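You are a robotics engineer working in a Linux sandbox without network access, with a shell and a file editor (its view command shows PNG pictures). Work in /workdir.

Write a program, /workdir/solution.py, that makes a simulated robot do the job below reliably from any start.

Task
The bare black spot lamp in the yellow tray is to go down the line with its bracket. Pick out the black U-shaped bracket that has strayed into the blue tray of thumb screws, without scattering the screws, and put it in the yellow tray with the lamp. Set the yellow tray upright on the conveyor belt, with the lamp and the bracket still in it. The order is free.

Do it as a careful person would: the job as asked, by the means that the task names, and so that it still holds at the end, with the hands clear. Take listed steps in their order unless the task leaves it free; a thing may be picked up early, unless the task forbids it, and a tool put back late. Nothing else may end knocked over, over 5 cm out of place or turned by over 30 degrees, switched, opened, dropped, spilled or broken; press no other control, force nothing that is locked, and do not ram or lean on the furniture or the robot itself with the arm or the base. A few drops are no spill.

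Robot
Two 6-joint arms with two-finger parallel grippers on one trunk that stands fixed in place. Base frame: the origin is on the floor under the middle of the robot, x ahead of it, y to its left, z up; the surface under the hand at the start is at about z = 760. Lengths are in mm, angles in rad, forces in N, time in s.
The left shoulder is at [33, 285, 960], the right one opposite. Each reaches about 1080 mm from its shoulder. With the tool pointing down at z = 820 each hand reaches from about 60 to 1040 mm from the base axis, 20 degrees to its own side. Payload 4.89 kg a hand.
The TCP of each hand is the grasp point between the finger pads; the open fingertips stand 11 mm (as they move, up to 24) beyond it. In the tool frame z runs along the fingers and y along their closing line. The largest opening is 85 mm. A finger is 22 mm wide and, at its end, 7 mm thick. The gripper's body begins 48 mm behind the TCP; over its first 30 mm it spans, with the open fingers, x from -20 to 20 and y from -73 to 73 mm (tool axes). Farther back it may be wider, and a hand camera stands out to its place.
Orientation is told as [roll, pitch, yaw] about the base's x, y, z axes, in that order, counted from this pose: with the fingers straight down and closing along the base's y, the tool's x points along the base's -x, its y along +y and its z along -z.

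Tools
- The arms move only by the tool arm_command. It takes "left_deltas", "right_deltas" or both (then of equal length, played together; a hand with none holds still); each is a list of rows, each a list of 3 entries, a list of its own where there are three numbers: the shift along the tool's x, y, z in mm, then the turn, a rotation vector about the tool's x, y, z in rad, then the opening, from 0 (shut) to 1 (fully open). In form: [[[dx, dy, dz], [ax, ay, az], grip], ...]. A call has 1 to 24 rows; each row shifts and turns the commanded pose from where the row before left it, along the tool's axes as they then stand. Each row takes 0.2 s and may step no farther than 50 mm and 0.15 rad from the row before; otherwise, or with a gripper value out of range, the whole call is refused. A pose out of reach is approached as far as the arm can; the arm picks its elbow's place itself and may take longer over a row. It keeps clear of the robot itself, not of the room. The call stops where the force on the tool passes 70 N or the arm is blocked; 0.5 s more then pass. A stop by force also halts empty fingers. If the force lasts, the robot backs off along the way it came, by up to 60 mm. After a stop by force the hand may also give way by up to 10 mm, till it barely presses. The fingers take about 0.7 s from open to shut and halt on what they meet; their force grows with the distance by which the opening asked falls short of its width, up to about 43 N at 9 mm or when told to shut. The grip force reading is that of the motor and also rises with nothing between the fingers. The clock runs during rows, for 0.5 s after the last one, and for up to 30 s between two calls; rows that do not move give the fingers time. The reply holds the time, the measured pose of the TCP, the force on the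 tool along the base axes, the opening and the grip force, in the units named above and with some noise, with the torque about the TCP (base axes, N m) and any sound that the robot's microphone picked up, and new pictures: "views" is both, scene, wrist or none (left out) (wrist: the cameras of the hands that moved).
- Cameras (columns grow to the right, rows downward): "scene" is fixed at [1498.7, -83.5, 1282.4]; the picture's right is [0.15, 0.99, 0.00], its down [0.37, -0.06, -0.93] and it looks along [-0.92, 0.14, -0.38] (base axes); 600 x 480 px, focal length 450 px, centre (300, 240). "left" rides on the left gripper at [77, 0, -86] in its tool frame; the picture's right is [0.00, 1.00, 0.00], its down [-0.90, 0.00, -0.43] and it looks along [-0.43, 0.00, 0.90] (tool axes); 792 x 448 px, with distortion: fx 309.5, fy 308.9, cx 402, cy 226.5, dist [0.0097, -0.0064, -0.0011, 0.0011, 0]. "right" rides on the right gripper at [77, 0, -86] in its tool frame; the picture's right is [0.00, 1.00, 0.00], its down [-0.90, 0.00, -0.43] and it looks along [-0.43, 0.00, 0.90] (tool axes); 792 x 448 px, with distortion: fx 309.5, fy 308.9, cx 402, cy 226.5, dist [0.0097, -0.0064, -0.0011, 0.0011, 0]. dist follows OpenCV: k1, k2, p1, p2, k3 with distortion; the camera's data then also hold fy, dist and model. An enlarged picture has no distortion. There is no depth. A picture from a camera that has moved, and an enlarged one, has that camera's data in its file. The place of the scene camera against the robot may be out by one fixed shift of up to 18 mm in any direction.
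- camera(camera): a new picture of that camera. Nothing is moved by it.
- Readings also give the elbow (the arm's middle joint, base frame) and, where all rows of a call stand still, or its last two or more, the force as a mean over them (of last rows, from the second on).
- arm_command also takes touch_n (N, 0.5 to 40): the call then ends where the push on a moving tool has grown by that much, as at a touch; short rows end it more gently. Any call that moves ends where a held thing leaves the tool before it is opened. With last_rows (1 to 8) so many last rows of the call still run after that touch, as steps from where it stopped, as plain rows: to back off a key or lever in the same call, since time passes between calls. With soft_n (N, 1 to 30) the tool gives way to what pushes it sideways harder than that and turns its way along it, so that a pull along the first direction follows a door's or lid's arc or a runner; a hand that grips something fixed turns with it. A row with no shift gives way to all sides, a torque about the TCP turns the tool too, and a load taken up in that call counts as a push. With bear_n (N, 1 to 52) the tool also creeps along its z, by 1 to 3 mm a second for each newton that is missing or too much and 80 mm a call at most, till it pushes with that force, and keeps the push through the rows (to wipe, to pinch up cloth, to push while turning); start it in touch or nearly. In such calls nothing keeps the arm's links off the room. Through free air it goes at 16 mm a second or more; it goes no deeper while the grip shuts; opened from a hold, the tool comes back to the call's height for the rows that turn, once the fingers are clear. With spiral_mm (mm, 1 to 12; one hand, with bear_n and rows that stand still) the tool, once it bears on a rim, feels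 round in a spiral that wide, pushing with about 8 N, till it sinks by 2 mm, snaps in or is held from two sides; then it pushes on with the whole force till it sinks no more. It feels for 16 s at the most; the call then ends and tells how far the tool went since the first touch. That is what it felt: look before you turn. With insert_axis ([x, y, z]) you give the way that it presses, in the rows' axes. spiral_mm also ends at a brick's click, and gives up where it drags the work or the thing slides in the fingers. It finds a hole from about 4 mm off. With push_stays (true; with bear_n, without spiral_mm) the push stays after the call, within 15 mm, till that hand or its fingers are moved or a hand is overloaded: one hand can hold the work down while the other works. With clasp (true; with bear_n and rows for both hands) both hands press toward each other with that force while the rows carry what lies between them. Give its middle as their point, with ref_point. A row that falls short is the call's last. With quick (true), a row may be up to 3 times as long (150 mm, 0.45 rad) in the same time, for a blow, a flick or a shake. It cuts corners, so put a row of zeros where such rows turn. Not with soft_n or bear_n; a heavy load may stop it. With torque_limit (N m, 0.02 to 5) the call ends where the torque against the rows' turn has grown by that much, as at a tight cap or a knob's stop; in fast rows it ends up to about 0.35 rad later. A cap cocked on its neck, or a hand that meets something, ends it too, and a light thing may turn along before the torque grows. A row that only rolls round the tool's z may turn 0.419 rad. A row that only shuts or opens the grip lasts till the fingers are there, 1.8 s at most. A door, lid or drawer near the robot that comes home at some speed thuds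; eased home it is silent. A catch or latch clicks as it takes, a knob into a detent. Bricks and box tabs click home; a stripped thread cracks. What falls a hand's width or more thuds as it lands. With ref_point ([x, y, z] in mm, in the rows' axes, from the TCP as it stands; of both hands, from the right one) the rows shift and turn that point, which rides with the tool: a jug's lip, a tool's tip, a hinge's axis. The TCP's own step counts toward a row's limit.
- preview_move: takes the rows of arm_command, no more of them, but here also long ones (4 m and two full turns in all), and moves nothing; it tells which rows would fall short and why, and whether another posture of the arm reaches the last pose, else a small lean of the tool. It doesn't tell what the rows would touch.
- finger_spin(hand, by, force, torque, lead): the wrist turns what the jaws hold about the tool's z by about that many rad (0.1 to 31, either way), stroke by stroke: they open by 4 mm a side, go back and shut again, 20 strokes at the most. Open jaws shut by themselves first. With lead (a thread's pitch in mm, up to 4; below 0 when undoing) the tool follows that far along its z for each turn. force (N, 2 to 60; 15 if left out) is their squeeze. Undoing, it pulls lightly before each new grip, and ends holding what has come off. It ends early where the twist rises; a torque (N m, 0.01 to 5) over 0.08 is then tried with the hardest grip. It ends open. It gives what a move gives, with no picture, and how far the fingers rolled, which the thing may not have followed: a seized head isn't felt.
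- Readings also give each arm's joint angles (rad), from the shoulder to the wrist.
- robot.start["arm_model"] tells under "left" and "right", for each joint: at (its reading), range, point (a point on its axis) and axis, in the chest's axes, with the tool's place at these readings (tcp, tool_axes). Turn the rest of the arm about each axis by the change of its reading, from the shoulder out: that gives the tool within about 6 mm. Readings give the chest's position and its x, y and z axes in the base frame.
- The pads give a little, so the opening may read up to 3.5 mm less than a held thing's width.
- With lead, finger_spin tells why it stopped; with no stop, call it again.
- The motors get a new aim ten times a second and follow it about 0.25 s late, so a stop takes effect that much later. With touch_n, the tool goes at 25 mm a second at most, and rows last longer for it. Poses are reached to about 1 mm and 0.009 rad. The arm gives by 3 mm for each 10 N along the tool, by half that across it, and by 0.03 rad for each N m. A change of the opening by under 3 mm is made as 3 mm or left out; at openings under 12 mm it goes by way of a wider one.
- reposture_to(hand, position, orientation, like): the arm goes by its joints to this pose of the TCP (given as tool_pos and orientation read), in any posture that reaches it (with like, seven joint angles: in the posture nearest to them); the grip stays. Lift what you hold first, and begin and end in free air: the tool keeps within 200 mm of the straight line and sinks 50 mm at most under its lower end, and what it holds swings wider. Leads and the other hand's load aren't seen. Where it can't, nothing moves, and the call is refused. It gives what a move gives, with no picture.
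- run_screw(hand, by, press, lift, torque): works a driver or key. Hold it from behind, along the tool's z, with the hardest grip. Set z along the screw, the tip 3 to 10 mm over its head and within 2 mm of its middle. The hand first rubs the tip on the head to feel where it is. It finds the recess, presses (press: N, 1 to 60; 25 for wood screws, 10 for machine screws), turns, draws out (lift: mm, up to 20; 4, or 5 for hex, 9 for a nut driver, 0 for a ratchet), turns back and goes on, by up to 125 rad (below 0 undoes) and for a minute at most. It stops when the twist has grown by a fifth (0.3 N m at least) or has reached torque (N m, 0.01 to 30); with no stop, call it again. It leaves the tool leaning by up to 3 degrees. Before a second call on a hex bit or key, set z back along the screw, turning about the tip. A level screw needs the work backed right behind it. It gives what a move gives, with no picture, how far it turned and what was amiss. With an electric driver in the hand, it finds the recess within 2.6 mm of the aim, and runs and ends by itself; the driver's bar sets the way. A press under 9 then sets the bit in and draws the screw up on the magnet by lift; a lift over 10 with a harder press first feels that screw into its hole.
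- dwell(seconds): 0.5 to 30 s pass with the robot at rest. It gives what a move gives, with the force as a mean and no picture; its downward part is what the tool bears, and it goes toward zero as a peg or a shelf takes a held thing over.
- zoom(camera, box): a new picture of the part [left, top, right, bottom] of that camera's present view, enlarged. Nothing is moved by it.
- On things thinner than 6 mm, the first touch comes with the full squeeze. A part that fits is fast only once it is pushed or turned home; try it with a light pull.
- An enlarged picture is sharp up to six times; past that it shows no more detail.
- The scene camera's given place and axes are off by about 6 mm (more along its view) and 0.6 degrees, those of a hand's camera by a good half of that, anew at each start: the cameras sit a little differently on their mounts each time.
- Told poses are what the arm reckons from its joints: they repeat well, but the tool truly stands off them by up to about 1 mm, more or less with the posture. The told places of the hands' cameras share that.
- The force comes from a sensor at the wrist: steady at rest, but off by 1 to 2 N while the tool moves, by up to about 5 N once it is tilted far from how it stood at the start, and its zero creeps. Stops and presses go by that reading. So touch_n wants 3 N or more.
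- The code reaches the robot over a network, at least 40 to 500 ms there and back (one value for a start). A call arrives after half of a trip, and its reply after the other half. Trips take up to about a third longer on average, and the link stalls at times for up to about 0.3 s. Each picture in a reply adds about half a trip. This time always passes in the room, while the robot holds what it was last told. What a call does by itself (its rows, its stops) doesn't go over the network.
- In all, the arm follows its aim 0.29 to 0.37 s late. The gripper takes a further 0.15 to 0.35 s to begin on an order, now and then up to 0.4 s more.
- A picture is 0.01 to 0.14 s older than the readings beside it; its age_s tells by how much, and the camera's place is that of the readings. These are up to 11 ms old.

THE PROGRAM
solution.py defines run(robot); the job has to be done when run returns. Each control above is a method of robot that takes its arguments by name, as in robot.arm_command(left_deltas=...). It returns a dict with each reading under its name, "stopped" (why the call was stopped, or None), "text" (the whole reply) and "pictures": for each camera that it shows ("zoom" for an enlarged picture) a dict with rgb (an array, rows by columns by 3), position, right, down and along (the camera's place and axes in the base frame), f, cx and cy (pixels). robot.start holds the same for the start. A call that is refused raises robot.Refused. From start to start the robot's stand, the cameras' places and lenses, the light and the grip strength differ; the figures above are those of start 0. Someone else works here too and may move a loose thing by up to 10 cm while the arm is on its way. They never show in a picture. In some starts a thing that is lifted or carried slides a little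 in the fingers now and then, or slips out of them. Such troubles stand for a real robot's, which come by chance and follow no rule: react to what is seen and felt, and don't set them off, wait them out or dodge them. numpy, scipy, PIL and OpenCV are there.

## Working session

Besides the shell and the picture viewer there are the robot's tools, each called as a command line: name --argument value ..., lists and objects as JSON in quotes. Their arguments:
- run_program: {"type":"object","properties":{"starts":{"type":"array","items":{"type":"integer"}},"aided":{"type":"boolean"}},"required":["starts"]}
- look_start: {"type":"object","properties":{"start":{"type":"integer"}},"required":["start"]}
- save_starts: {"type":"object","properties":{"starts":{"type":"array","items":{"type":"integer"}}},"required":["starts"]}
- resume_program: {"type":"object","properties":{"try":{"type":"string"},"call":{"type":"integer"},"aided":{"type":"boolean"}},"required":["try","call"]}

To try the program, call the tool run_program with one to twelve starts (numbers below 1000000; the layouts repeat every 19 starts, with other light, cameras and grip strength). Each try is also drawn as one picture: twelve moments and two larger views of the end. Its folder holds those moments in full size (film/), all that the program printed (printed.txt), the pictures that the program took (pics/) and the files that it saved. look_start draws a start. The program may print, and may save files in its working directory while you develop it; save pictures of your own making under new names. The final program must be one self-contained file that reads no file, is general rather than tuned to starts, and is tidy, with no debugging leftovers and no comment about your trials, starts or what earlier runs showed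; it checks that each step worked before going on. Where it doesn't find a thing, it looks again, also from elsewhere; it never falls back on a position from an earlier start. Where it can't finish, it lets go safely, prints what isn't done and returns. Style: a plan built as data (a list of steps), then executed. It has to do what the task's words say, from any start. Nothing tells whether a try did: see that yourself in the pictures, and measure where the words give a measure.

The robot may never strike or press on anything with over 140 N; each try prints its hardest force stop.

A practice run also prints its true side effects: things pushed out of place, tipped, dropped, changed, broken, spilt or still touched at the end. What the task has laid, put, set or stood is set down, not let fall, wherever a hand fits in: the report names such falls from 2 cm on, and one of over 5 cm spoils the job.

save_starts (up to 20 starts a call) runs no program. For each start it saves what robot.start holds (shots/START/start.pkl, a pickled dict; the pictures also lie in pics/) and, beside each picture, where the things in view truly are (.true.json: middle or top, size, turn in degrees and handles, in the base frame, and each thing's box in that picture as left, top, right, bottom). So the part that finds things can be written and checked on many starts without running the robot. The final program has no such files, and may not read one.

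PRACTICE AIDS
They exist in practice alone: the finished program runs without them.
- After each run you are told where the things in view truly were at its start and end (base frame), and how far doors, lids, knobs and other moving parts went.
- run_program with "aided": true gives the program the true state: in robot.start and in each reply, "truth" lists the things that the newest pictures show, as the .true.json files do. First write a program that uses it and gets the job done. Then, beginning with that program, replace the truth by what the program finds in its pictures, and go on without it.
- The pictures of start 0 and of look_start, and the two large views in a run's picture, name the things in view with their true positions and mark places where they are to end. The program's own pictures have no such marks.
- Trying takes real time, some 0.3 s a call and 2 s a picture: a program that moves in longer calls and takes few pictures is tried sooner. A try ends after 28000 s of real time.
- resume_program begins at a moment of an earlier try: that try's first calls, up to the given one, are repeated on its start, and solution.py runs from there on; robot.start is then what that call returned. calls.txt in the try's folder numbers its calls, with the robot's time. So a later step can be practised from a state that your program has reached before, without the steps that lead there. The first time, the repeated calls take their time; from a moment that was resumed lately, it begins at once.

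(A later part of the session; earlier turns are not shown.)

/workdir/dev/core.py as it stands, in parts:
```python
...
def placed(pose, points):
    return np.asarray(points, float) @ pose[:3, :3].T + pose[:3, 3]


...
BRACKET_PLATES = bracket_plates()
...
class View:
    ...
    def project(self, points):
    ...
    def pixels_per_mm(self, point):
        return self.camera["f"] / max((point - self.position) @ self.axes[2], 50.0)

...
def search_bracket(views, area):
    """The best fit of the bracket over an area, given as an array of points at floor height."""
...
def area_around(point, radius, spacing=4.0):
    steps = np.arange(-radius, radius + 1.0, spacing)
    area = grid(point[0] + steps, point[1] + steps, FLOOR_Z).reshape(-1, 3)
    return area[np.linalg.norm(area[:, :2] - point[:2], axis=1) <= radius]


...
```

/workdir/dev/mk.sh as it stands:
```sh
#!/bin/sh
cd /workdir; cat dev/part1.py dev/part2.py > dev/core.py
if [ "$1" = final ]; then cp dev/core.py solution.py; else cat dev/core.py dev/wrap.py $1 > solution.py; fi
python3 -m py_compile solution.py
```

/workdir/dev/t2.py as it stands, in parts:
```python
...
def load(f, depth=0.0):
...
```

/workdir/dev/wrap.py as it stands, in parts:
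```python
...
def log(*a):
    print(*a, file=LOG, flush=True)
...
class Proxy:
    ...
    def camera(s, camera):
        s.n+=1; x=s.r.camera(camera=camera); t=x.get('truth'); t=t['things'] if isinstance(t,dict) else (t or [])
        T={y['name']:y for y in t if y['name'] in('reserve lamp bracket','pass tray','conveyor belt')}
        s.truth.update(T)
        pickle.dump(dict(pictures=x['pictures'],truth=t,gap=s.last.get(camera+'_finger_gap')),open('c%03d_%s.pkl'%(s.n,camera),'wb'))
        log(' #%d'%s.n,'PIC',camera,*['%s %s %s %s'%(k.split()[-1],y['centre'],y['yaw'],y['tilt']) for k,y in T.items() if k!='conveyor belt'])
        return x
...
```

run_program --starts '[36,37,38,39,40,41,42,43,44,45,46,47]' --aided true

```text
start 36: the program ran to its end; ended at 44 s after 31 calls; force stops 0; side effects: stock bracket was dropped, not set down; reserve lamp bracket was let fall 10 cm into its place; picture: runs/011_start36/film.png
truly, at the start (base frame, mm): reserve lamp bracket middle [510.0, 230.0, 792.0], turned -90.0 degrees; pass tray middle [580.0, -318.0, 787.0], turned -90.0 degrees; conveyor belt middle [847.0, 400.0, 730.0], turned -90.0 degrees; white lamp wire middle [564.0, -298.0, 796.0]; black lamp wire middle [567.0, -296.0, 795.0]; spot lamp middle [550.0, -350.0, 788.0], turned -90.0 degrees; screw tray middle [554.0, 120.0, 790.0], turned -92.0 degrees; thumb screw middle [558.0, 202.0, 777.0], turned -24.0 degrees; thumb screw middle [570.0, 157.0, 771.0], turned 33.0 degrees; thumb screw middle [463.0, 119.0, 780.0], turned -32.0 degrees; thumb screw middle [462.0, 169.0, 782.0], turned 152.0 degrees; thumb screw middle [455.0, 153.0, 777.0], turned 44.0 degrees; thumb screw middle [573.0, 132.0, 771.0], turned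 120.0 degrees; thumb screw middle [588.0, 150.0, 771.0], turned -138.0 degrees; thumb screw middle [472.0, 150.0, 772.0], turned -97.0 degrees; thumb screw middle [597.0, 138.0, 775.0], turned 120.0 degrees
truly, at the end (base frame, mm): reserve lamp bracket middle [513.0, 216.0, 792.0], turned -90.0 degrees; pass tray middle [580.0, -318.0, 787.0], turned -90.0 degrees; conveyor belt middle [847.0, 400.0, 730.0], turned -90.0 degrees; thumb screw middle [541.0, 42.0, 771.0], turned -63.0 degrees; thumb screw middle [520.0, 42.0, 771.0], turned 74.0 degrees; thumb screw middle [499.0, 26.0, 771.0], turned -176.0 degrees; thumb screw middle [508.0, 4.0, 772.0], turned -84.0 degrees; thumb screw middle [525.0, 56.0, 771.0], turned 39.0 degrees; thumb screw middle [471.0, 36.0, 779.0], turned 148.0 degrees; thumb screw middle [503.0, 39.0, 771.0], turned 95.0 degrees; thumb screw middle [485.0, 30.0, 771.0], turned -170.0 degrees; thumb screw middle [478.0, 14.0, 771.0], turned 24.0 degrees; thumb screw middle [587.0, 58.0, 779.0], turned 163.0 degrees; thumb screw middle [485.0, 50.0, 772.0], turned -40.0 degrees; thumb screw middle [518.0, 63.0, 771.0], turned 171.0 degrees; thumb screw middle [566.0, 76.0, 774.0], turned -115.0 degrees
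drop at share 0.00

start 37: the program ran to its end; ended at 59 s after 31 calls; force stops 0; side effects: stock bracket was dropped, not set down; reserve lamp bracket was let fall 10 cm into its place; picture: runs/011_start37/film.png
truly, at the start (base frame, mm): reserve lamp bracket middle [510.0, 230.0, 792.0], turned -90.0 degrees; pass tray middle [580.0, -318.0, 787.0], turned -90.0 degrees; conveyor belt middle [847.0, 400.0, 730.0], turned -90.0 degrees; white lamp wire middle [564.0, -298.0, 796.0]; black lamp wire middle [567.0, -296.0, 795.0]; spot lamp middle [550.0, -350.0, 788.0], turned -90.0 degrees; L-103 lamp plug middle [521.0, -250.0, 768.0], turned 70.0 degrees; thumb screw middle [558.0, 202.0, 777.0], turned -24.0 degrees; thumb screw middle [462.0, 169.0, 782.0], turned 152.0 degrees; thumb screw middle [455.0, 153.0, 777.0], turned 44.0 degrees; lamp bracket middle [520.0, 443.0, 847.0], turned -40.0 degrees; thumb screw middle [463.0, 119.0, 780.0], turned -32.0 degrees; thumb screw middle [579.0, 209.0, 771.0], turned 111.0 degrees; thumb screw middle [472.0, 150.0, 772.0], turned -97.0 degrees; thumb screw middle [570.0, 157.0, 771.0], turned 33.0 degrees; screw tray middle [554.0, 120.0, 790.0], turned -92.0 degrees
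truly, at the end (base frame, mm): reserve lamp bracket middle [523.0, 172.0, 792.0], turned -91.0 degrees; pass tray middle [580.0, -318.0, 787.0], turned -90.0 degrees; conveyor belt middle [847.0, 400.0, 730.0], turned -90.0 degrees; thumb screw middle [508.0, 4.0, 772.0], turned -84.0 degrees; thumb screw middle [541.0, 42.0, 771.0], turned -63.0 degrees; thumb screw middle [499.0, 26.0, 771.0], turned -176.0 degrees; thumb screw middle [520.0, 42.0, 771.0], turned 74.0 degrees; thumb screw middle [478.0, 14.0, 771.0], turned 24.0 degrees; thumb screw middle [485.0, 30.0, 771.0], turned -170.0 degrees; thumb screw middle [503.0, 39.0, 771.0], turned 95.0 degrees; thumb screw middle [471.0, 36.0, 779.0], turned 148.0 degrees; thumb screw middle [525.0, 56.0, 771.0], turned 39.0 degrees; thumb screw middle [587.0, 58.0, 779.0], turned 163.0 degrees; thumb screw middle [485.0, 50.0, 772.0], turned -40.0 degrees; thumb screw middle [450.0, 12.0, 775.0], turned 173.0 degrees; thumb screw middle [455.0, 29.0, 774.0], turned -173.0 degrees
drop at share 0.06

start 38: the program ran to its end; ended at 50 s after 31 calls; force stops 0; side effects: stock bracket was dropped, not set down; reserve lamp bracket was let fall 10 cm into its place; picture: runs/011_start38/film.png
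truly, at the start (base frame, mm): reserve lamp bracket middle [560.0, 230.0, 792.0], turned -90.0 degrees; pass tray middle [630.0, -318.0, 787.0], turned -90.0 degrees; conveyor belt middle [897.0, 400.0, 730.0], turned -90.0 degrees; lamp bracket middle [519.0, 420.0, 862.0], turned 140.0 degrees; lamp bracket middle [570.0, 443.0, 847.0], turned -40.0 degrees; thumb screw middle [491.0, 246.0, 774.0], turned 36.0 degrees; thumb screw middle [491.0, 230.0, 771.0], turned 144.0 degrees; thumb screw middle [512.0, 169.0, 782.0], turned 152.0 degrees; thumb screw middle [489.0, 193.0, 771.0], turned 129.0 degrees; thumb screw middle [505.0, 153.0, 777.0], turned 44.0 degrees; lamp bracket middle [524.0, 448.0, 855.0], turned -135.0 degrees; thumb screw middle [438.0, 326.0, 781.0], turned 161.0 degrees; thumb screw middle [492.0, 166.0, 779.0], turned 90.0 degrees; white lamp wire middle [614.0, -298.0, 796.0]; thumb screw middle [522.0, 150.0, 772.0], turned -97.0 degrees; black lamp wire middle [617.0, -296.0, 795.0]
truly, at the end (base frame, mm): reserve lamp bracket middle [574.0, 151.0, 792.0], turned -90.0 degrees; pass tray middle [630.0, -318.0, 787.0], turned -90.0 degrees; conveyor belt middle [897.0, 400.0, 730.0], turned -90.0 degrees; thumb screw middle [558.0, 4.0, 772.0], turned -84.0 degrees; thumb screw middle [528.0, 14.0, 771.0], turned 24.0 degrees; thumb screw middle [549.0, 26.0, 771.0], turned -176.0 degrees; thumb screw middle [591.0, 42.0, 771.0], turned -63.0 degrees; thumb screw middle [570.0, 42.0, 771.0], turned 74.0 degrees; thumb screw middle [535.0, 30.0, 771.0], turned -170.0 degrees; thumb screw middle [521.0, 36.0, 779.0], turned 148.0 degrees; thumb screw middle [553.0, 39.0, 771.0], turned 95.0 degrees; thumb screw middle [575.0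, 56.0, 771.0], turned 39.0 degrees; thumb screw middle [500.0, 12.0, 775.0], turned 173.0 degrees; thumb screw middle [505.0, 29.0, 774.0], turned -173.0 degrees; thumb screw middle [535.0, 50.0, 772.0], turned -40.0 degrees; thumb screw middle [637.0, 58.0, 779.0], turned 163.0 degrees
drop at share 0.11

start 39: the program ran to its end; ended at 52 s after 31 calls; force stops 0; side effects: stock bracket was dropped, not set down; reserve lamp bracket was let fall 9 cm into its place; picture: runs/011_start39/film.png
truly, at the start (base frame, mm): reserve lamp bracket middle [510.0, 180.0, 792.0], turned -90.0 degrees; pass tray middle [580.0, -368.0, 787.0], turned -90.0 degrees; conveyor belt middle [847.0, 350.0, 730.0], turned -90.0 degrees; thumb screw middle [673.0, 225.0, 771.0], turned 91.0 degrees; thumb screw middle [648.0, 207.0, 774.0], turned 47.0 degrees; thumb screw middle [650.0, 168.0, 775.0], turned 117.0 degrees; lamp bracket middle [597.0, 424.0, 866.0], turned -32.0 degrees; thumb screw middle [660.0, 196.0, 772.0], turned 150.0 degrees; thumb screw middle [641.0, 168.0, 774.0], turned 110.0 degrees; thumb screw middle [668.0, 154.0, 774.0], turned -5.0 degrees; thumb screw middle [676.0, 138.0, 777.0], turned 127.0 degrees; lamp bracket middle [606.0, 421.0, 882.0], turned -136.0 degrees; thumb screw middle [609.0, 162.0, 777.0], turned 105.0 degrees; thumb screw middle [643.0, 135.0, 774.0], turned -65.0 degrees; thumb screw middle [647.0, 149.0, 772.0], turned 4.0 degrees; thumb screw middle [625.0, 152.0, 774.0], turned 133.0 degrees
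truly, at the end (base frame, mm): reserve lamp bracket middle [541.0, 117.0, 802.0], turned -74.0 degrees; pass tray middle [580.0, -368.0, 787.0], turned -90.0 degrees; conveyor belt middle [847.0, 350.0, 730.0], turned -90.0 degrees; thumb screw middle [508.0, -46.0, 772.0], turned -84.0 degrees; thumb screw middle [478.0, -36.0, 771.0], turned 24.0 degrees; thumb screw middle [499.0, -24.0, 771.0], turned -176.0 degrees; thumb screw middle [541.0, -8.0, 771.0], turned -63.0 degrees; thumb screw middle [520.0, -8.0, 771.0], turned 74.0 degrees; thumb screw middle [485.0, -20.0, 771.0], turned -170.0 degrees; thumb screw middle [503.0, -11.0, 771.0], turned 95.0 degrees; thumb screw middle [471.0, -14.0, 779.0], turned 148.0 degrees; thumb screw middle [525.0, 6.0, 771.0], turned 39.0 degrees; thumb screw middle [450.0, -38.0, 775.0], turned 173.0 degrees; thumb screw middle [587.0, 8.0, 779.0], turned 163.0 degrees; thumb screw middle [464.0, -31.0, 772.0], turned -179.0 degrees; L-103 lamp plug middle [521.0, -300.0, 768.0], turned 70.0 degrees
drop at share 0.17

start 40: the program ran to its end; ended at 50 s after 31 calls; force stops 0; side effects: stock bracket was dropped, not set down; reserve lamp bracket was let fall 11 cm into its place; picture: runs/011_start40/film.png
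truly, at the start (base frame, mm): reserve lamp bracket middle [510.0, 230.0, 792.0], turned -90.0 degrees; pass tray middle [580.0, -318.0, 787.0], turned -90.0 degrees; conveyor belt middle [847.0, 400.0, 730.0], turned -90.0 degrees; lamp bracket middle [520.0, 443.0, 847.0], turned -40.0 degrees; lamp bracket middle [469.0, 420.0, 862.0], turned 140.0 degrees; lamp bracket middle [474.0, 448.0, 855.0], turned -135.0 degrees; white lamp wire middle [564.0, -298.0, 796.0]; lamp bracket middle [597.0, 474.0, 866.0], turned -32.0 degrees; thumb screw middle [441.0, 246.0, 774.0], turned 36.0 degrees; black lamp wire middle [567.0, -296.0, 795.0]; lamp bracket middle [572.0, 478.0, 859.0], turned 117.0 degrees; thumb screw middle [441.0, 230.0, 771.0], turned 144.0 degrees; lamp bracket middle [511.0, 523.0, 899.0], turned -68.0 degrees; thumb screw middle [462.0, 169.0, 782.0], turned 152.0 degrees; lamp bracket middle [606.0, 471.0, 882.0], turned -136.0 degrees; thumb screw middle [558.0, 202.0, 777.0], turned -24.0 degrees
truly, at the end (base frame, mm): reserve lamp bracket middle [615.0, 90.0, 784.0], turned -74.0 degrees; pass tray middle [580.0, -318.0, 787.0], turned -90.0 degrees; conveyor belt middle [847.0, 400.0, 730.0], turned -90.0 degrees; L-103 lamp plug middle [521.0, -250.0, 768.0], turned 70.0 degrees; black lamp wire middle [567.0, -296.0, 795.0]; white lamp wire middle [564.0, -298.0, 796.0]; thumb screw middle [508.0, 4.0, 772.0], turned -84.0 degrees; thumb screw middle [478.0, 14.0, 771.0], turned 24.0 degrees; thumb screw middle [499.0, 26.0, 771.0], turned -176.0 degrees; thumb screw middle [541.0, 42.0, 771.0], turned -63.0 degrees; thumb screw middle [520.0, 42.0, 771.0], turned 74.0 degrees; thumb screw middle [485.0, 30.0, 771.0], turned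 -170.0 degrees; thumb screw middle [503.0, 39.0, 771.0], turned 95.0 degrees; thumb screw middle [450.0, 12.0, 775.0], turned 173.0 degrees; thumb screw middle [471.0, 36.0, 779.0], turned 148.0 degrees; lamp bracket middle [482.0, 669.0, 900.0], turned 85.0 degrees
drop at share 0.23

start 41: the program ran to its end; ended at 54 s after 31 calls; force stops 0; side effects: stock bracket was dropped, not set down; reserve lamp bracket was let fall 10 cm into its place; picture: runs/011_start41/film.png
truly, at the start (base frame, mm): reserve lamp bracket middle [560.0, 230.0, 792.0], turned -90.0 degrees; pass tray middle [630.0, -318.0, 787.0], turned -90.0 degrees; conveyor belt middle [897.0, 400.0, 730.0], turned -90.0 degrees; lamp bracket middle [570.0, 443.0, 847.0], turned -40.0 degrees; lamp bracket middle [519.0, 420.0, 862.0], turned 140.0 degrees; lamp bracket middle [647.0, 474.0, 866.0], turned -32.0 degrees; lamp bracket middle [524.0, 448.0, 855.0], turned -135.0 degrees; lamp bracket middle [622.0, 478.0, 859.0], turned 117.0 degrees; lamp bracket middle [561.0, 523.0, 899.0], turned -68.0 degrees; lamp bracket middle [656.0, 471.0, 882.0], turned -136.0 degrees; lamp bracket middle [653.0, 469.0, 854.0], turned 73.0 degrees; lamp bracket middle [557.0, 439.0, 810.0], turned 154.0 degrees; lamp bracket middle [481.0, 450.0, 839.0], turned -28.0 degrees; lamp bracket middle [575.0, 506.0, 842.0], turned 86.0 degrees; lamp bracket middle [573.0, 476.0, 851.0], turned 173.0 degrees; lamp bracket middle [497.0, 472.0, 847.0], turned 125.0 degrees
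truly, at the end (base frame, mm): reserve lamp bracket middle [566.0, -23.0, 778.0], turned 27.0 degrees; pass tray middle [630.0, -318.0, 787.0], turned -90.0 degrees; conveyor belt middle [897.0, 400.0, 730.0], turned -90.0 degrees; black lamp wire middle [617.0, -296.0, 795.0]; white lamp wire middle [614.0, -298.0, 796.0]; L-103 lamp plug middle [571.0, -250.0, 768.0], turned 70.0 degrees; spot lamp middle [600.0, -350.0, 788.0], turned -90.0 degrees; thumb screw middle [558.0, 10.0, 772.0], turned -69.0 degrees; thumb screw middle [528.0, 14.0, 771.0], turned 24.0 degrees; lamp bracket middle [532.0, 669.0, 900.0], turned 85.0 degrees; thumb screw middle [548.0, 28.0, 771.0], turned -172.0 degrees; lamp bracket middle [561.0, 523.0, 899.0], turned -68.0 degrees; thumb screw middle [570.0, 42.0, 771.0], turned 74.0 degrees; thumb screw middle [533.0, 31.0, 772.0], turned -167.0 degrees; thumb screw middle [500.0, 12.0, 775.0], turned 173.0 degrees; lamp bracket middle [504.0, 651.0, 896.0], turned 83.0 degrees
drop at share 0.28

start 42: the program ran to its end; ended at 52 s after 31 calls; force stops 0; side effects: stock bracket was dropped, not set down; reserve lamp bracket was let fall 12 cm into its place; picture: runs/011_start42/film.png
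truly, at the start (base frame, mm): reserve lamp bracket middle [510.0, 180.0, 792.0], turned -90.0 degrees; pass tray middle [580.0, -368.0, 787.0], turned -90.0 degrees; conveyor belt middle [847.0, 350.0, 730.0], turned -90.0 degrees; thumb screw middle [558.0, 152.0, 777.0], turned -24.0 degrees; thumb screw middle [570.0, 107.0, 771.0], turned 33.0 degrees; screw tray middle [554.0, 70.0, 790.0], turned -92.0 degrees; thumb screw middle [579.0, 159.0, 771.0], turned 111.0 degrees; thumb screw middle [588.0, 100.0, 771.0], turned -138.0 degrees; thumb screw middle [570.0, 140.0, 774.0], turned -64.0 degrees; thumb screw middle [597.0, 126.0, 774.0], turned 37.0 degrees; thumb screw middle [597.0, 88.0, 775.0], turned 120.0 degrees; thumb screw middle [573.0, 82.0, 771.0], turned 120.0 degrees; thumb screw middle [462.0, 119.0, 782.0], turned 152.0 degrees; thumb screw middle [590.0, 153.0, 774.0], turned -129.0 degrees; thumb screw middle [455.0, 103.0, 777.0], turned 44.0 degrees; thumb screw middle [576.0, 61.0, 774.0], turned -145.0 degrees
truly, at the end (base frame, mm): reserve lamp bracket middle [608.0, -30.0, 779.0], turned -122.0 degrees; pass tray middle [580.0, -368.0, 787.0], turned -90.0 degrees; conveyor belt middle [847.0, 350.0, 730.0], turned -90.0 degrees; black lamp wire middle [567.0, -346.0, 795.0]; white lamp wire middle [564.0, -348.0, 796.0]; L-103 lamp plug middle [521.0, -300.0, 768.0], turned 70.0 degrees; spot lamp middle [550.0, -400.0, 788.0], turned -90.0 degrees; lamp bracket middle [482.0, 619.0, 900.0], turned 85.0 degrees; lamp bracket middle [454.0, 601.0, 896.0], turned 83.0 degrees; lamp bracket middle [511.0, 473.0, 899.0], turned -68.0 degrees; lamp bracket middle [496.0, 643.0, 874.0], turned -99.0 degrees; thumb screw middle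 [508.0, -46.0, 772.0], turned -84.0 degrees; lamp bracket middle [563.0, 546.0, 876.0], turned -159.0 degrees; lamp bracket middle [481.0, 476.0, 893.0], turned -144.0 degrees; lamp bracket middle [465.0, 566.0, 860.0], turned -24.0 degrees; thumb screw middle [478.0, -36.0, 771.0], turned 24.0 degrees
drop at share 0.34

start 43: the program ran to its end; ended at 51 s after 31 calls; force stops 0; side effects: screw was pushed out of place; screw was pushed out of place; screw was pushed out of place; stock bracket was dropped, not set down; reserve lamp bracket was let fall 10 cm into its place; picture: runs/011_start43/film.png
truly, at the start (base frame, mm): reserve lamp bracket middle [510.0, 230.0, 792.0], turned -90.0 degrees; pass tray middle [580.0, -318.0, 787.0], turned -90.0 degrees; conveyor belt middle [847.0, 400.0, 730.0], turned -90.0 degrees; lamp bracket middle [597.0, 474.0, 866.0], turned -32.0 degrees; lamp bracket middle [606.0, 471.0, 882.0], turned -136.0 degrees; lamp bracket middle [603.0, 469.0, 854.0], turned 73.0 degrees; lamp bracket middle [603.0, 489.0, 865.0], turned -110.0 degrees; lamp bracket middle [572.0, 478.0, 859.0], turned 117.0 degrees; white lamp wire middle [564.0, -298.0, 796.0]; black lamp wire middle [567.0, -296.0, 795.0]; lamp bracket middle [520.0, 443.0, 847.0], turned -40.0 degrees; lamp bracket middle [602.0, 429.0, 811.0], turned 1.0 degrees; L-103 lamp plug middle [521.0, -250.0, 768.0], turned 70.0 degrees; thumb screw middle [673.0, 275.0, 771.0], turned 91.0 degrees; lamp bracket middle [608.0, 545.0, 880.0], turned 24.0 degrees; lamp bracket middle [575.0, 468.0, 805.0], turned -29.0 degrees
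truly, at the end (base frame, mm): reserve lamp bracket middle [564.0, 0.0, 792.0], turned -97.0 degrees; pass tray middle [580.0, -318.0, 787.0], turned -90.0 degrees; conveyor belt middle [847.0, 400.0, 730.0], turned -90.0 degrees; black lamp wire middle [567.0, -296.0, 795.0]; white lamp wire middle [564.0, -298.0, 796.0]; L-103 lamp plug middle [521.0, -250.0, 768.0], turned 70.0 degrees; spot lamp middle [550.0, -350.0, 788.0], turned -90.0 degrees; lamp bracket middle [482.0, 669.0, 900.0], turned 85.0 degrees; lamp bracket middle [511.0, 523.0, 899.0], turned -68.0 degrees; lamp bracket middle [481.0, 526.0, 893.0], turned -144.0 degrees; lamp bracket middle [454.0, 651.0, 896.0], turned 83.0 degrees; thumb screw middle [508.0, 4.0, 772.0], turned -84.0 degrees; lamp bracket middle [563.0, 596.0, 876.0], turned -159.0 degrees; lamp bracket middle [454.0, 561.0, 865.0], turned 152.0 degrees; thumb screw middle [478.0, 14.0, 771.0], turned 24.0 degrees; lamp bracket middle [559.0, 570.0, 865.0], turned 101.0 degrees
drop at share 0.39

start 44: the program ran to its end; ended at 52 s after 31 calls; force stops 0; side effects: stock bracket was dropped, not set down; reserve lamp bracket was let fall 10 cm into its place; picture: runs/011_start44/film.png
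truly, at the start (base frame, mm): reserve lamp bracket middle [560.0, 230.0, 792.0], turned -90.0 degrees; pass tray middle [630.0, -318.0, 787.0], turned -90.0 degrees; conveyor belt middle [897.0, 400.0, 730.0], turned -90.0 degrees; lamp bracket middle [570.0, 443.0, 847.0], turned -40.0 degrees; lamp bracket middle [519.0, 420.0, 862.0], turned 140.0 degrees; thumb screw middle [491.0, 246.0, 774.0], turned 36.0 degrees; thumb screw middle [512.0, 169.0, 782.0], turned 152.0 degrees; thumb screw middle [491.0, 230.0, 771.0], turned 144.0 degrees; thumb screw middle [505.0, 153.0, 777.0], turned 44.0 degrees; thumb screw middle [608.0, 202.0, 777.0], turned -24.0 degrees; white lamp wire middle [614.0, -298.0, 796.0]; thumb screw middle [489.0, 193.0, 771.0], turned 129.0 degrees; black lamp wire middle [617.0, -296.0, 795.0]; thumb screw middle [522.0, 150.0, 772.0], turned -97.0 degrees; thumb screw middle [629.0, 209.0, 771.0], turned 111.0 degrees; lamp bracket middle [524.0, 448.0, 855.0], turned -135.0 degrees
truly, at the end (base frame, mm): reserve lamp bracket middle [613.0, -20.0, 792.0], turned -91.0 degrees; pass tray middle [630.0, -318.0, 787.0], turned -90.0 degrees; conveyor belt middle [897.0, 400.0, 730.0], turned -90.0 degrees; black lamp wire middle [617.0, -296.0, 795.0]; white lamp wire middle [614.0, -298.0, 796.0]; L-103 lamp plug middle [571.0, -250.0, 768.0], turned 70.0 degrees; spot lamp middle [600.0, -350.0, 788.0], turned -90.0 degrees; lamp bracket middle [561.0, 523.0, 899.0], turned -68.0 degrees; lamp bracket middle [504.0, 651.0, 896.0], turned 83.0 degrees; L-104 lamp plug middle [847.0, -257.0, 764.0], turned 104.0 degrees; lamp bracket middle [531.0, 526.0, 893.0], turned -144.0 degrees; lamp bracket middle [504.0, 561.0,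 865.0], turned 152.0 degrees; lamp bracket middle [515.0, 616.0, 860.0], turned -24.0 degrees; lamp bracket middle [500.0, 553.0, 837.0], turned -106.0 degrees; lamp bracket middle [613.0, 596.0, 876.0], turned -159.0 degrees; thumb screw middle [558.0, 4.0, 772.0], turned -84.0 degrees
drop at share 0.45

start 45: the program ran to its end; ended at 47 s after 31 calls; force stops 0; side effects: stock bracket was dropped, not set down; reserve lamp bracket was let fall 9 cm into its place; picture: runs/011_start45/film.png
truly, at the start (base frame, mm): reserve lamp bracket middle [510.0, 180.0, 792.0], turned -90.0 degrees; pass tray middle [580.0, -368.0, 787.0], turned -90.0 degrees; conveyor belt middle [847.0, 350.0, 730.0], turned -90.0 degrees; black lamp wire middle [567.0, -346.0, 795.0]; white lamp wire middle [564.0, -348.0, 796.0]; spot lamp middle [550.0, -400.0, 788.0], turned -90.0 degrees; lamp bracket middle [520.0, 393.0, 847.0], turned -40.0 degrees; thumb screw middle [558.0, 152.0, 777.0], turned -24.0 degrees; lamp bracket middle [469.0, 370.0, 862.0], turned 140.0 degrees; thumb screw middle [579.0, 159.0, 771.0], turned 111.0 degrees; spot lamp middle [840.0, -360.0, 784.0], turned -104.0 degrees; white lamp wire middle [852.0, -320.0, 792.0]; L-104 lamp plug middle [797.0, -307.0, 764.0], turned 104.0 degrees; thumb screw middle [462.0, 119.0, 782.0], turned 152.0 degrees; black lamp wire middle [854.0, -317.0, 791.0]; thumb screw middle [570.0, 140.0, 774.0], turned -64.0 degrees
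truly, at the end (base frame, mm): reserve lamp bracket middle [576.0, -45.0, 802.0], turned -89.0 degrees; pass tray middle [580.0, -368.0, 787.0], turned -90.0 degrees; conveyor belt middle [847.0, 350.0, 730.0], turned -90.0 degrees; white lamp wire middle [564.0, -348.0, 796.0]; black lamp wire middle [567.0, -346.0, 795.0]; spot lamp middle [550.0, -400.0, 788.0], turned -90.0 degrees; L-103 lamp plug middle [521.0, -300.0, 768.0], turned 70.0 degrees; lamp bracket middle [482.0, 619.0, 900.0], turned 85.0 degrees; lamp bracket middle [454.0, 601.0, 896.0], turned 83.0 degrees; L-104 lamp plug middle [797.0, -307.0, 764.0], turned 104.0 degrees; lamp bracket middle [511.0, 473.0, 899.0], turned -68.0 degrees; lamp bracket middle [563.0, 546.0, 876.0], turned -159.0 degrees; lamp bracket middle [481.0, 476.0, 893.0], turned -144.0 degrees; lamp bracket middle [465.0, 566.0, 860.0], turned -24.0 degrees; lamp bracket middle [454.0, 511.0, 865.0], turned 152.0 degrees; lamp bracket middle [504.0, 563.0, 845.0], turned 24.0 degrees
drop at share 0.51

start 46: the program ran to its end; ended at 55 s after 31 calls; force stops 0; side effects: stock bracket was dropped, not set down; reserve lamp bracket was let fall 9 cm into its place; picture: runs/011_start46/film.png
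truly, at the start (base frame, mm): reserve lamp bracket middle [510.0, 230.0, 792.0], turned -90.0 degrees; pass tray middle [580.0, -318.0, 787.0], turned -90.0 degrees; conveyor belt middle [847.0, 400.0, 730.0], turned -90.0 degrees; white lamp wire middle [564.0, -298.0, 796.0]; black lamp wire middle [567.0, -296.0, 795.0]; thumb screw middle [609.0, 212.0, 777.0], turned 105.0 degrees; thumb screw middle [597.0, 176.0, 774.0], turned 37.0 degrees; thumb screw middle [629.0, 146.0, 775.0], turned -131.0 degrees; thumb screw middle [626.0, 185.0, 771.0], turned -100.0 degrees; thumb screw middle [643.0, 185.0, 774.0], turned -65.0 degrees; thumb screw middle [579.0, 209.0, 771.0], turned 111.0 degrees; thumb screw middle [641.0, 165.0, 775.0], turned -50.0 degrees; thumb screw middle [616.0, 166.0, 771.0], turned 49.0 degrees; thumb screw middle [650.0, 218.0, 775.0], turned 117.0 degrees; thumb screw middle [558.0, 202.0, 777.0], turned -24.0 degrees; thumb screw middle [597.0, 138.0, 775.0], turned 120.0 degrees
truly, at the end (base frame, mm): reserve lamp bracket middle [522.0, -6.0, 783.0], turned 167.0 degrees; pass tray middle [580.0, -318.0, 787.0], turned -90.0 degrees; conveyor belt middle [847.0, 400.0, 730.0], turned -90.0 degrees; white lamp wire middle [564.0, -298.0, 796.0]; black lamp wire middle [567.0, -296.0, 795.0]; spot lamp middle [550.0, -350.0, 788.0], turned -90.0 degrees; L-103 lamp plug middle [521.0, -250.0, 768.0], turned 70.0 degrees; lamp bracket middle [482.0, 669.0, 900.0], turned 85.0 degrees; lamp bracket middle [511.0, 523.0, 899.0], turned -68.0 degrees; lamp bracket middle [481.0, 526.0, 893.0], turned -144.0 degrees; lamp bracket middle [454.0, 651.0, 896.0], turned 83.0 degrees; L-104 lamp plug middle [797.0, -257.0, 764.0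], turned 104.0 degrees; lamp bracket middle [563.0, 596.0, 876.0], turned -159.0 degrees; lamp bracket middle [454.0, 561.0, 865.0], turned 152.0 degrees; lamp bracket middle [559.0, 570.0, 865.0], turned 101.0 degrees; lamp bracket middle [465.0, 616.0, 860.0], turned -24.0 degrees
drop at share 0.56

start 47: the program ran to its end; ended at 54 s after 31 calls; force stops 0; side effects: stock bracket was dropped, not set down; reserve lamp bracket was let fall 12 cm into its place; picture: runs/011_start47/film.png
truly, at the start (base frame, mm): reserve lamp bracket middle [560.0, 230.0, 792.0], turned -90.0 degrees; pass tray middle [630.0, -318.0, 787.0], turned -90.0 degrees; conveyor belt middle [897.0, 400.0, 730.0], turned -90.0 degrees; thumb screw middle [608.0, 202.0, 777.0], turned -24.0 degrees; thumb screw middle [629.0, 209.0, 771.0], turned 111.0 degrees; thumb screw middle [659.0, 212.0, 777.0], turned 105.0 degrees; thumb screw middle [620.0, 190.0, 774.0], turned -64.0 degrees; thumb screw middle [640.0, 203.0, 774.0], turned -129.0 degrees; thumb screw middle [647.0, 176.0, 774.0], turned 37.0 degrees; thumb screw middle [620.0, 157.0, 771.0], turned 33.0 degrees; thumb screw middle [638.0, 150.0, 771.0], turned -138.0 degrees; thumb screw middle [676.0, 185.0, 771.0], turned -100.0 degrees; thumb screw middle [637.0, 179.0, 772.0], turned -30.0 degrees; thumb screw middle [675.0, 202.0, 774.0], turned 133.0 degrees; thumb screw middle [657.0, 191.0, 772.0], turned -130.0 degrees; thumb screw middle [647.0, 138.0, 775.0], turned 120.0 degrees
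truly, at the end (base frame, mm): reserve lamp bracket middle [698.0, -154.0, 774.0], turned 176.0 degrees; pass tray middle [630.0, -318.0, 787.0], turned -90.0 degrees; conveyor belt middle [897.0, 400.0, 730.0], turned -90.0 degrees; white lamp wire middle [614.0, -298.0, 796.0]; black lamp wire middle [617.0, -296.0, 795.0]; spot lamp middle [600.0, -350.0, 788.0], turned -90.0 degrees; L-103 lamp plug middle [571.0, -250.0, 768.0], turned 70.0 degrees; lamp bracket middle [561.0, 523.0, 899.0], turned -68.0 degrees; L-104 lamp plug middle [847.0, -257.0, 764.0], turned 104.0 degrees; lamp bracket middle [504.0, 651.0, 896.0], turned 83.0 degrees; lamp bracket middle [531.0, 526.0, 893.0], turned -144.0 degrees; spot lamp middle [890.0, -310.0, 784.0], turned -104.0 degrees; test button middle [580.0, -577.0, 816.0], slid to -0.0 (shut 0.0, open 4.0); lamp bracket middle [504.0, 561.0, 865.0], turned 152.0 degrees; white lamp wire middle [902.0, -270.0, 792.0]; black lamp wire middle [904.0, -267.0, 791.0]
truly, parts that move: test button slides from 0 (shut) to 4 (open) mm: -0 at the start, -0 to -0 on the way, -0 at the end
drop at share 0.62
```

```bash
cd /workdir && dev/mk.sh && cat > dev/t7.py <<'EOF'
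import sys; sys.path.insert(0,'dev')
from t2 import *
def case(run):
    info=pickle.load(open(run+'/info.pkl','rb'))
    fs=sorted(glob.glob(run+'/c0*_right.pkl'))[-5:]
    vs=[]; B=None
    for f in fs:
        v,T=load(f,info['depth']); vs.append(v); B=T.get('reserve lamp bracket',B)
    return vs,B,info['pt']
def crop(v,c,fit=None,r=80,S=150):
    p=v.project(np.array(c,float)); s=r*v.pixels_per_mm(np.array(c,float))
    im=(255*(v.camera['rgb'][:,:,::-1]/255.)**0.7).astype(np.uint8).copy()
    M=np.array([[S/(2*s),0,S/2-p[0]*S/(2*s)],[0,S/(2*s),S/2-p[1]*S/(2*s)]])
    a=cv2.warpAffine(im,M,(S,S)); b=cv2.warpAffine((np.dstack([v.slender,v.slender,v.black])*255*v.clear[...,None]).astype(np.uint8),M,(S,S))
    if fit is not None and fit.pose is not None:
        for pl in BRACKET_PLATES:
            q=v.project(placed(fit.pose,pl))@M[:,:2].T+M[:,2]
            cv2.polylines(b,[np.round(q).astype(np.int32)],True,(0,255,0),1)
    return a,b
if __name__=='__main__':
    import time
    rows=[]
    for run in sorted(glob.glob('runs/011_start*')):
        vs,B,pt=case(run); c=np.array(B['centre']); out=[]
        for sel in ([0,1],[2,3,4],[0,1,2,3,4]):
            t0=time.time(); f=search_bracket([vs[i] for i in sel],area_around(pt,130.))
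            e=np.linalg.norm(placed(f.pose,(0,0,28))-c)
            out.append('%.2f e%3.0f t%.0f'%(f.score,e,time.time()-t0))
        print(run[-2:],B['centre'],B['yaw'],B['tilt'],'off %.0f'%np.linalg.norm((c-pt)[:2]),out,flush=True)
        cr=[crop(v,c,f) for v in vs]
        rows.append(np.hstack([a for a,b in cr]+[b for a,b in cr]))
    cv2.imwrite('pics/a.jpg',np.vstack(rows[3:]))
EOF
python3 dev/t7.py
```

```text
36 [513.0, 216.0, 792.0] -90.0 0 off 25 ['0.73 e  6 t3', '0.67 e  6 t6', '0.69 e  6 t10']
37 [523.0, 172.0, 792.0] -91.0 0 off 19 ['0.73 e  5 t2', '0.67 e  4 t6', '0.69 e  4 t9']
38 [574.0, 151.0, 792.0] -90.0 0 off 17 ['0.67 e  5 t4', '0.57 e  7 t5', '0.60 e  6 t9']
39 [541.0, 117.0, 802.0] -74.0 90 off 68 ['0.69 e  5 t4', '0.32 e 64 t6', '0.37 e  5 t10']
40 [615.0, 90.0, 784.0] -74.0 115 off 72 ['0.39 e159 t4', '0.21 e126 t6', '0.23 e 89 t11']
41 [566.0, -23.0, 778.0] 27.0 101 off 70 ['0.34 e 57 t5', '0.54 e  5 t7', '0.43 e  4 t10']
42 [608.0, -30.0, 779.0] -122.0 98 off 51 ['0.33 e 84 t4', '0.25 e 88 t5', '0.28 e 89 t9']
43 [564.0, 0.0, 792.0] -97.0 0 off 8 ['0.56 e  2 t4', '0.44 e  1 t5', '0.49 e  2 t8']
44 [613.0, -20.0, 792.0] -91.0 0 off 12 ['0.69 e  2 t4', '0.61 e  3 t4', '0.63 e  2 t7']
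45 [576.0, -45.0, 802.0] -89.0 90 off 77 ['0.28 e 34 t3', '0.44 e  1 t4', '0.41 e  2 t9']
46 [522.0, -6.0, 783.0] 167.0 81 off 93 ['0.34 e 55 t3', '0.41 e  3 t6', '0.20 e 61 t9']
47 [698.0, -154.0, 774.0] 176.0 90 off 65 ['0.72 e  6 t3', '0.66 e  5 t5', '0.67 e  5 t8']
```

View /workdir/pics/a.jpg

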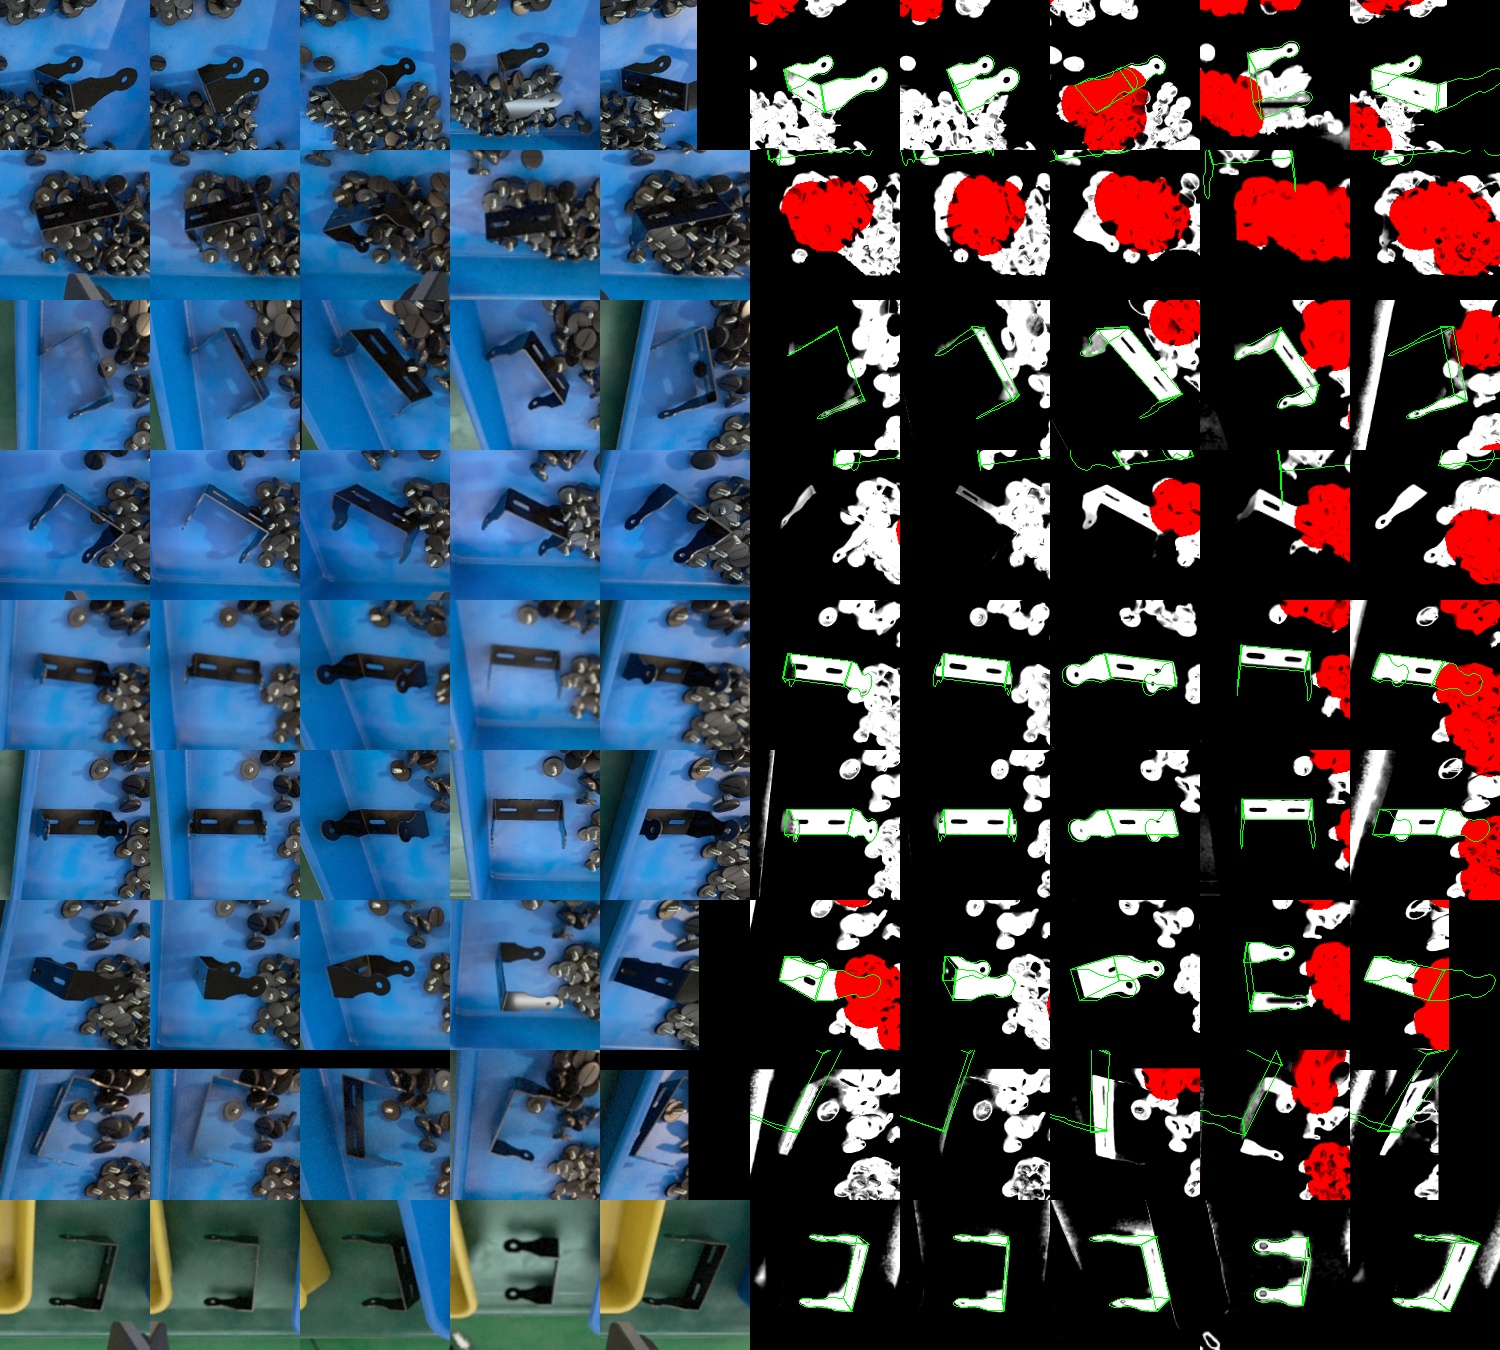

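```bash
cd /workdir && cat > dev/t8.py <<'EOF'
import sys; sys.path.insert(0,'dev')
from t7 import *
def feats(v):
    rgb=cv2.GaussianBlur(v.camera['rgb'].astype(np.float32),(0,0),0.7)
    r,g,b=cv2.split(rgb)
    m=(v.black>0.5)
    w=m.astype(np.float32)
    L=np.log(r+8)
    mu=cv2.GaussianBlur(L*w,(0,0),2.5)/(cv2.GaussianBlur(w,(0,0),2.5)+1e-3)
    tex=np.sqrt(cv2.GaussianBlur((L-mu)**2*w,(0,0),2.5)/(cv2.GaussianBlur(w,(0,0),2.5)+1e-3))
    return [np.clip(r*4,0,255), np.clip(128+(b-r)/(r+b+10)*400,0,255)*w, np.clip(tex*800,0,255)*w+255*(1-w)]
rows=[]
for s,idx in ((39,(2,3)),(40,(1,3)),(40,(0,2)),(42,(2,3)),(43,(2,4)),(46,(2,3)),(45,(0,4))):
    vs,B,pt=case('runs/011_start%d'%s); c=np.array(B['centre'],float); row=[]
    for i in idx:
        v=vs[i]; S=190
        p=v.project(c); sc=80*v.pixels_per_mm(c); M=np.array([[S/(2*sc),0,S/2-p[0]*S/(2*sc)],[0,S/(2*sc),S/2-p[1]*S/(2*sc)]])
        row.append(crop(v,c,S=S)[0])
        row+= [cv2.cvtColor(cv2.warpAffine(f.astype(np.uint8),M,(S,S)),cv2.COLOR_GRAY2BGR) for f in feats(v)]
    rows.append(np.hstack(row))
cv2.imwrite('pics/a.jpg',np.vstack(rows))
EOF
python3 dev/t8.py
```

```text
(no output)
```

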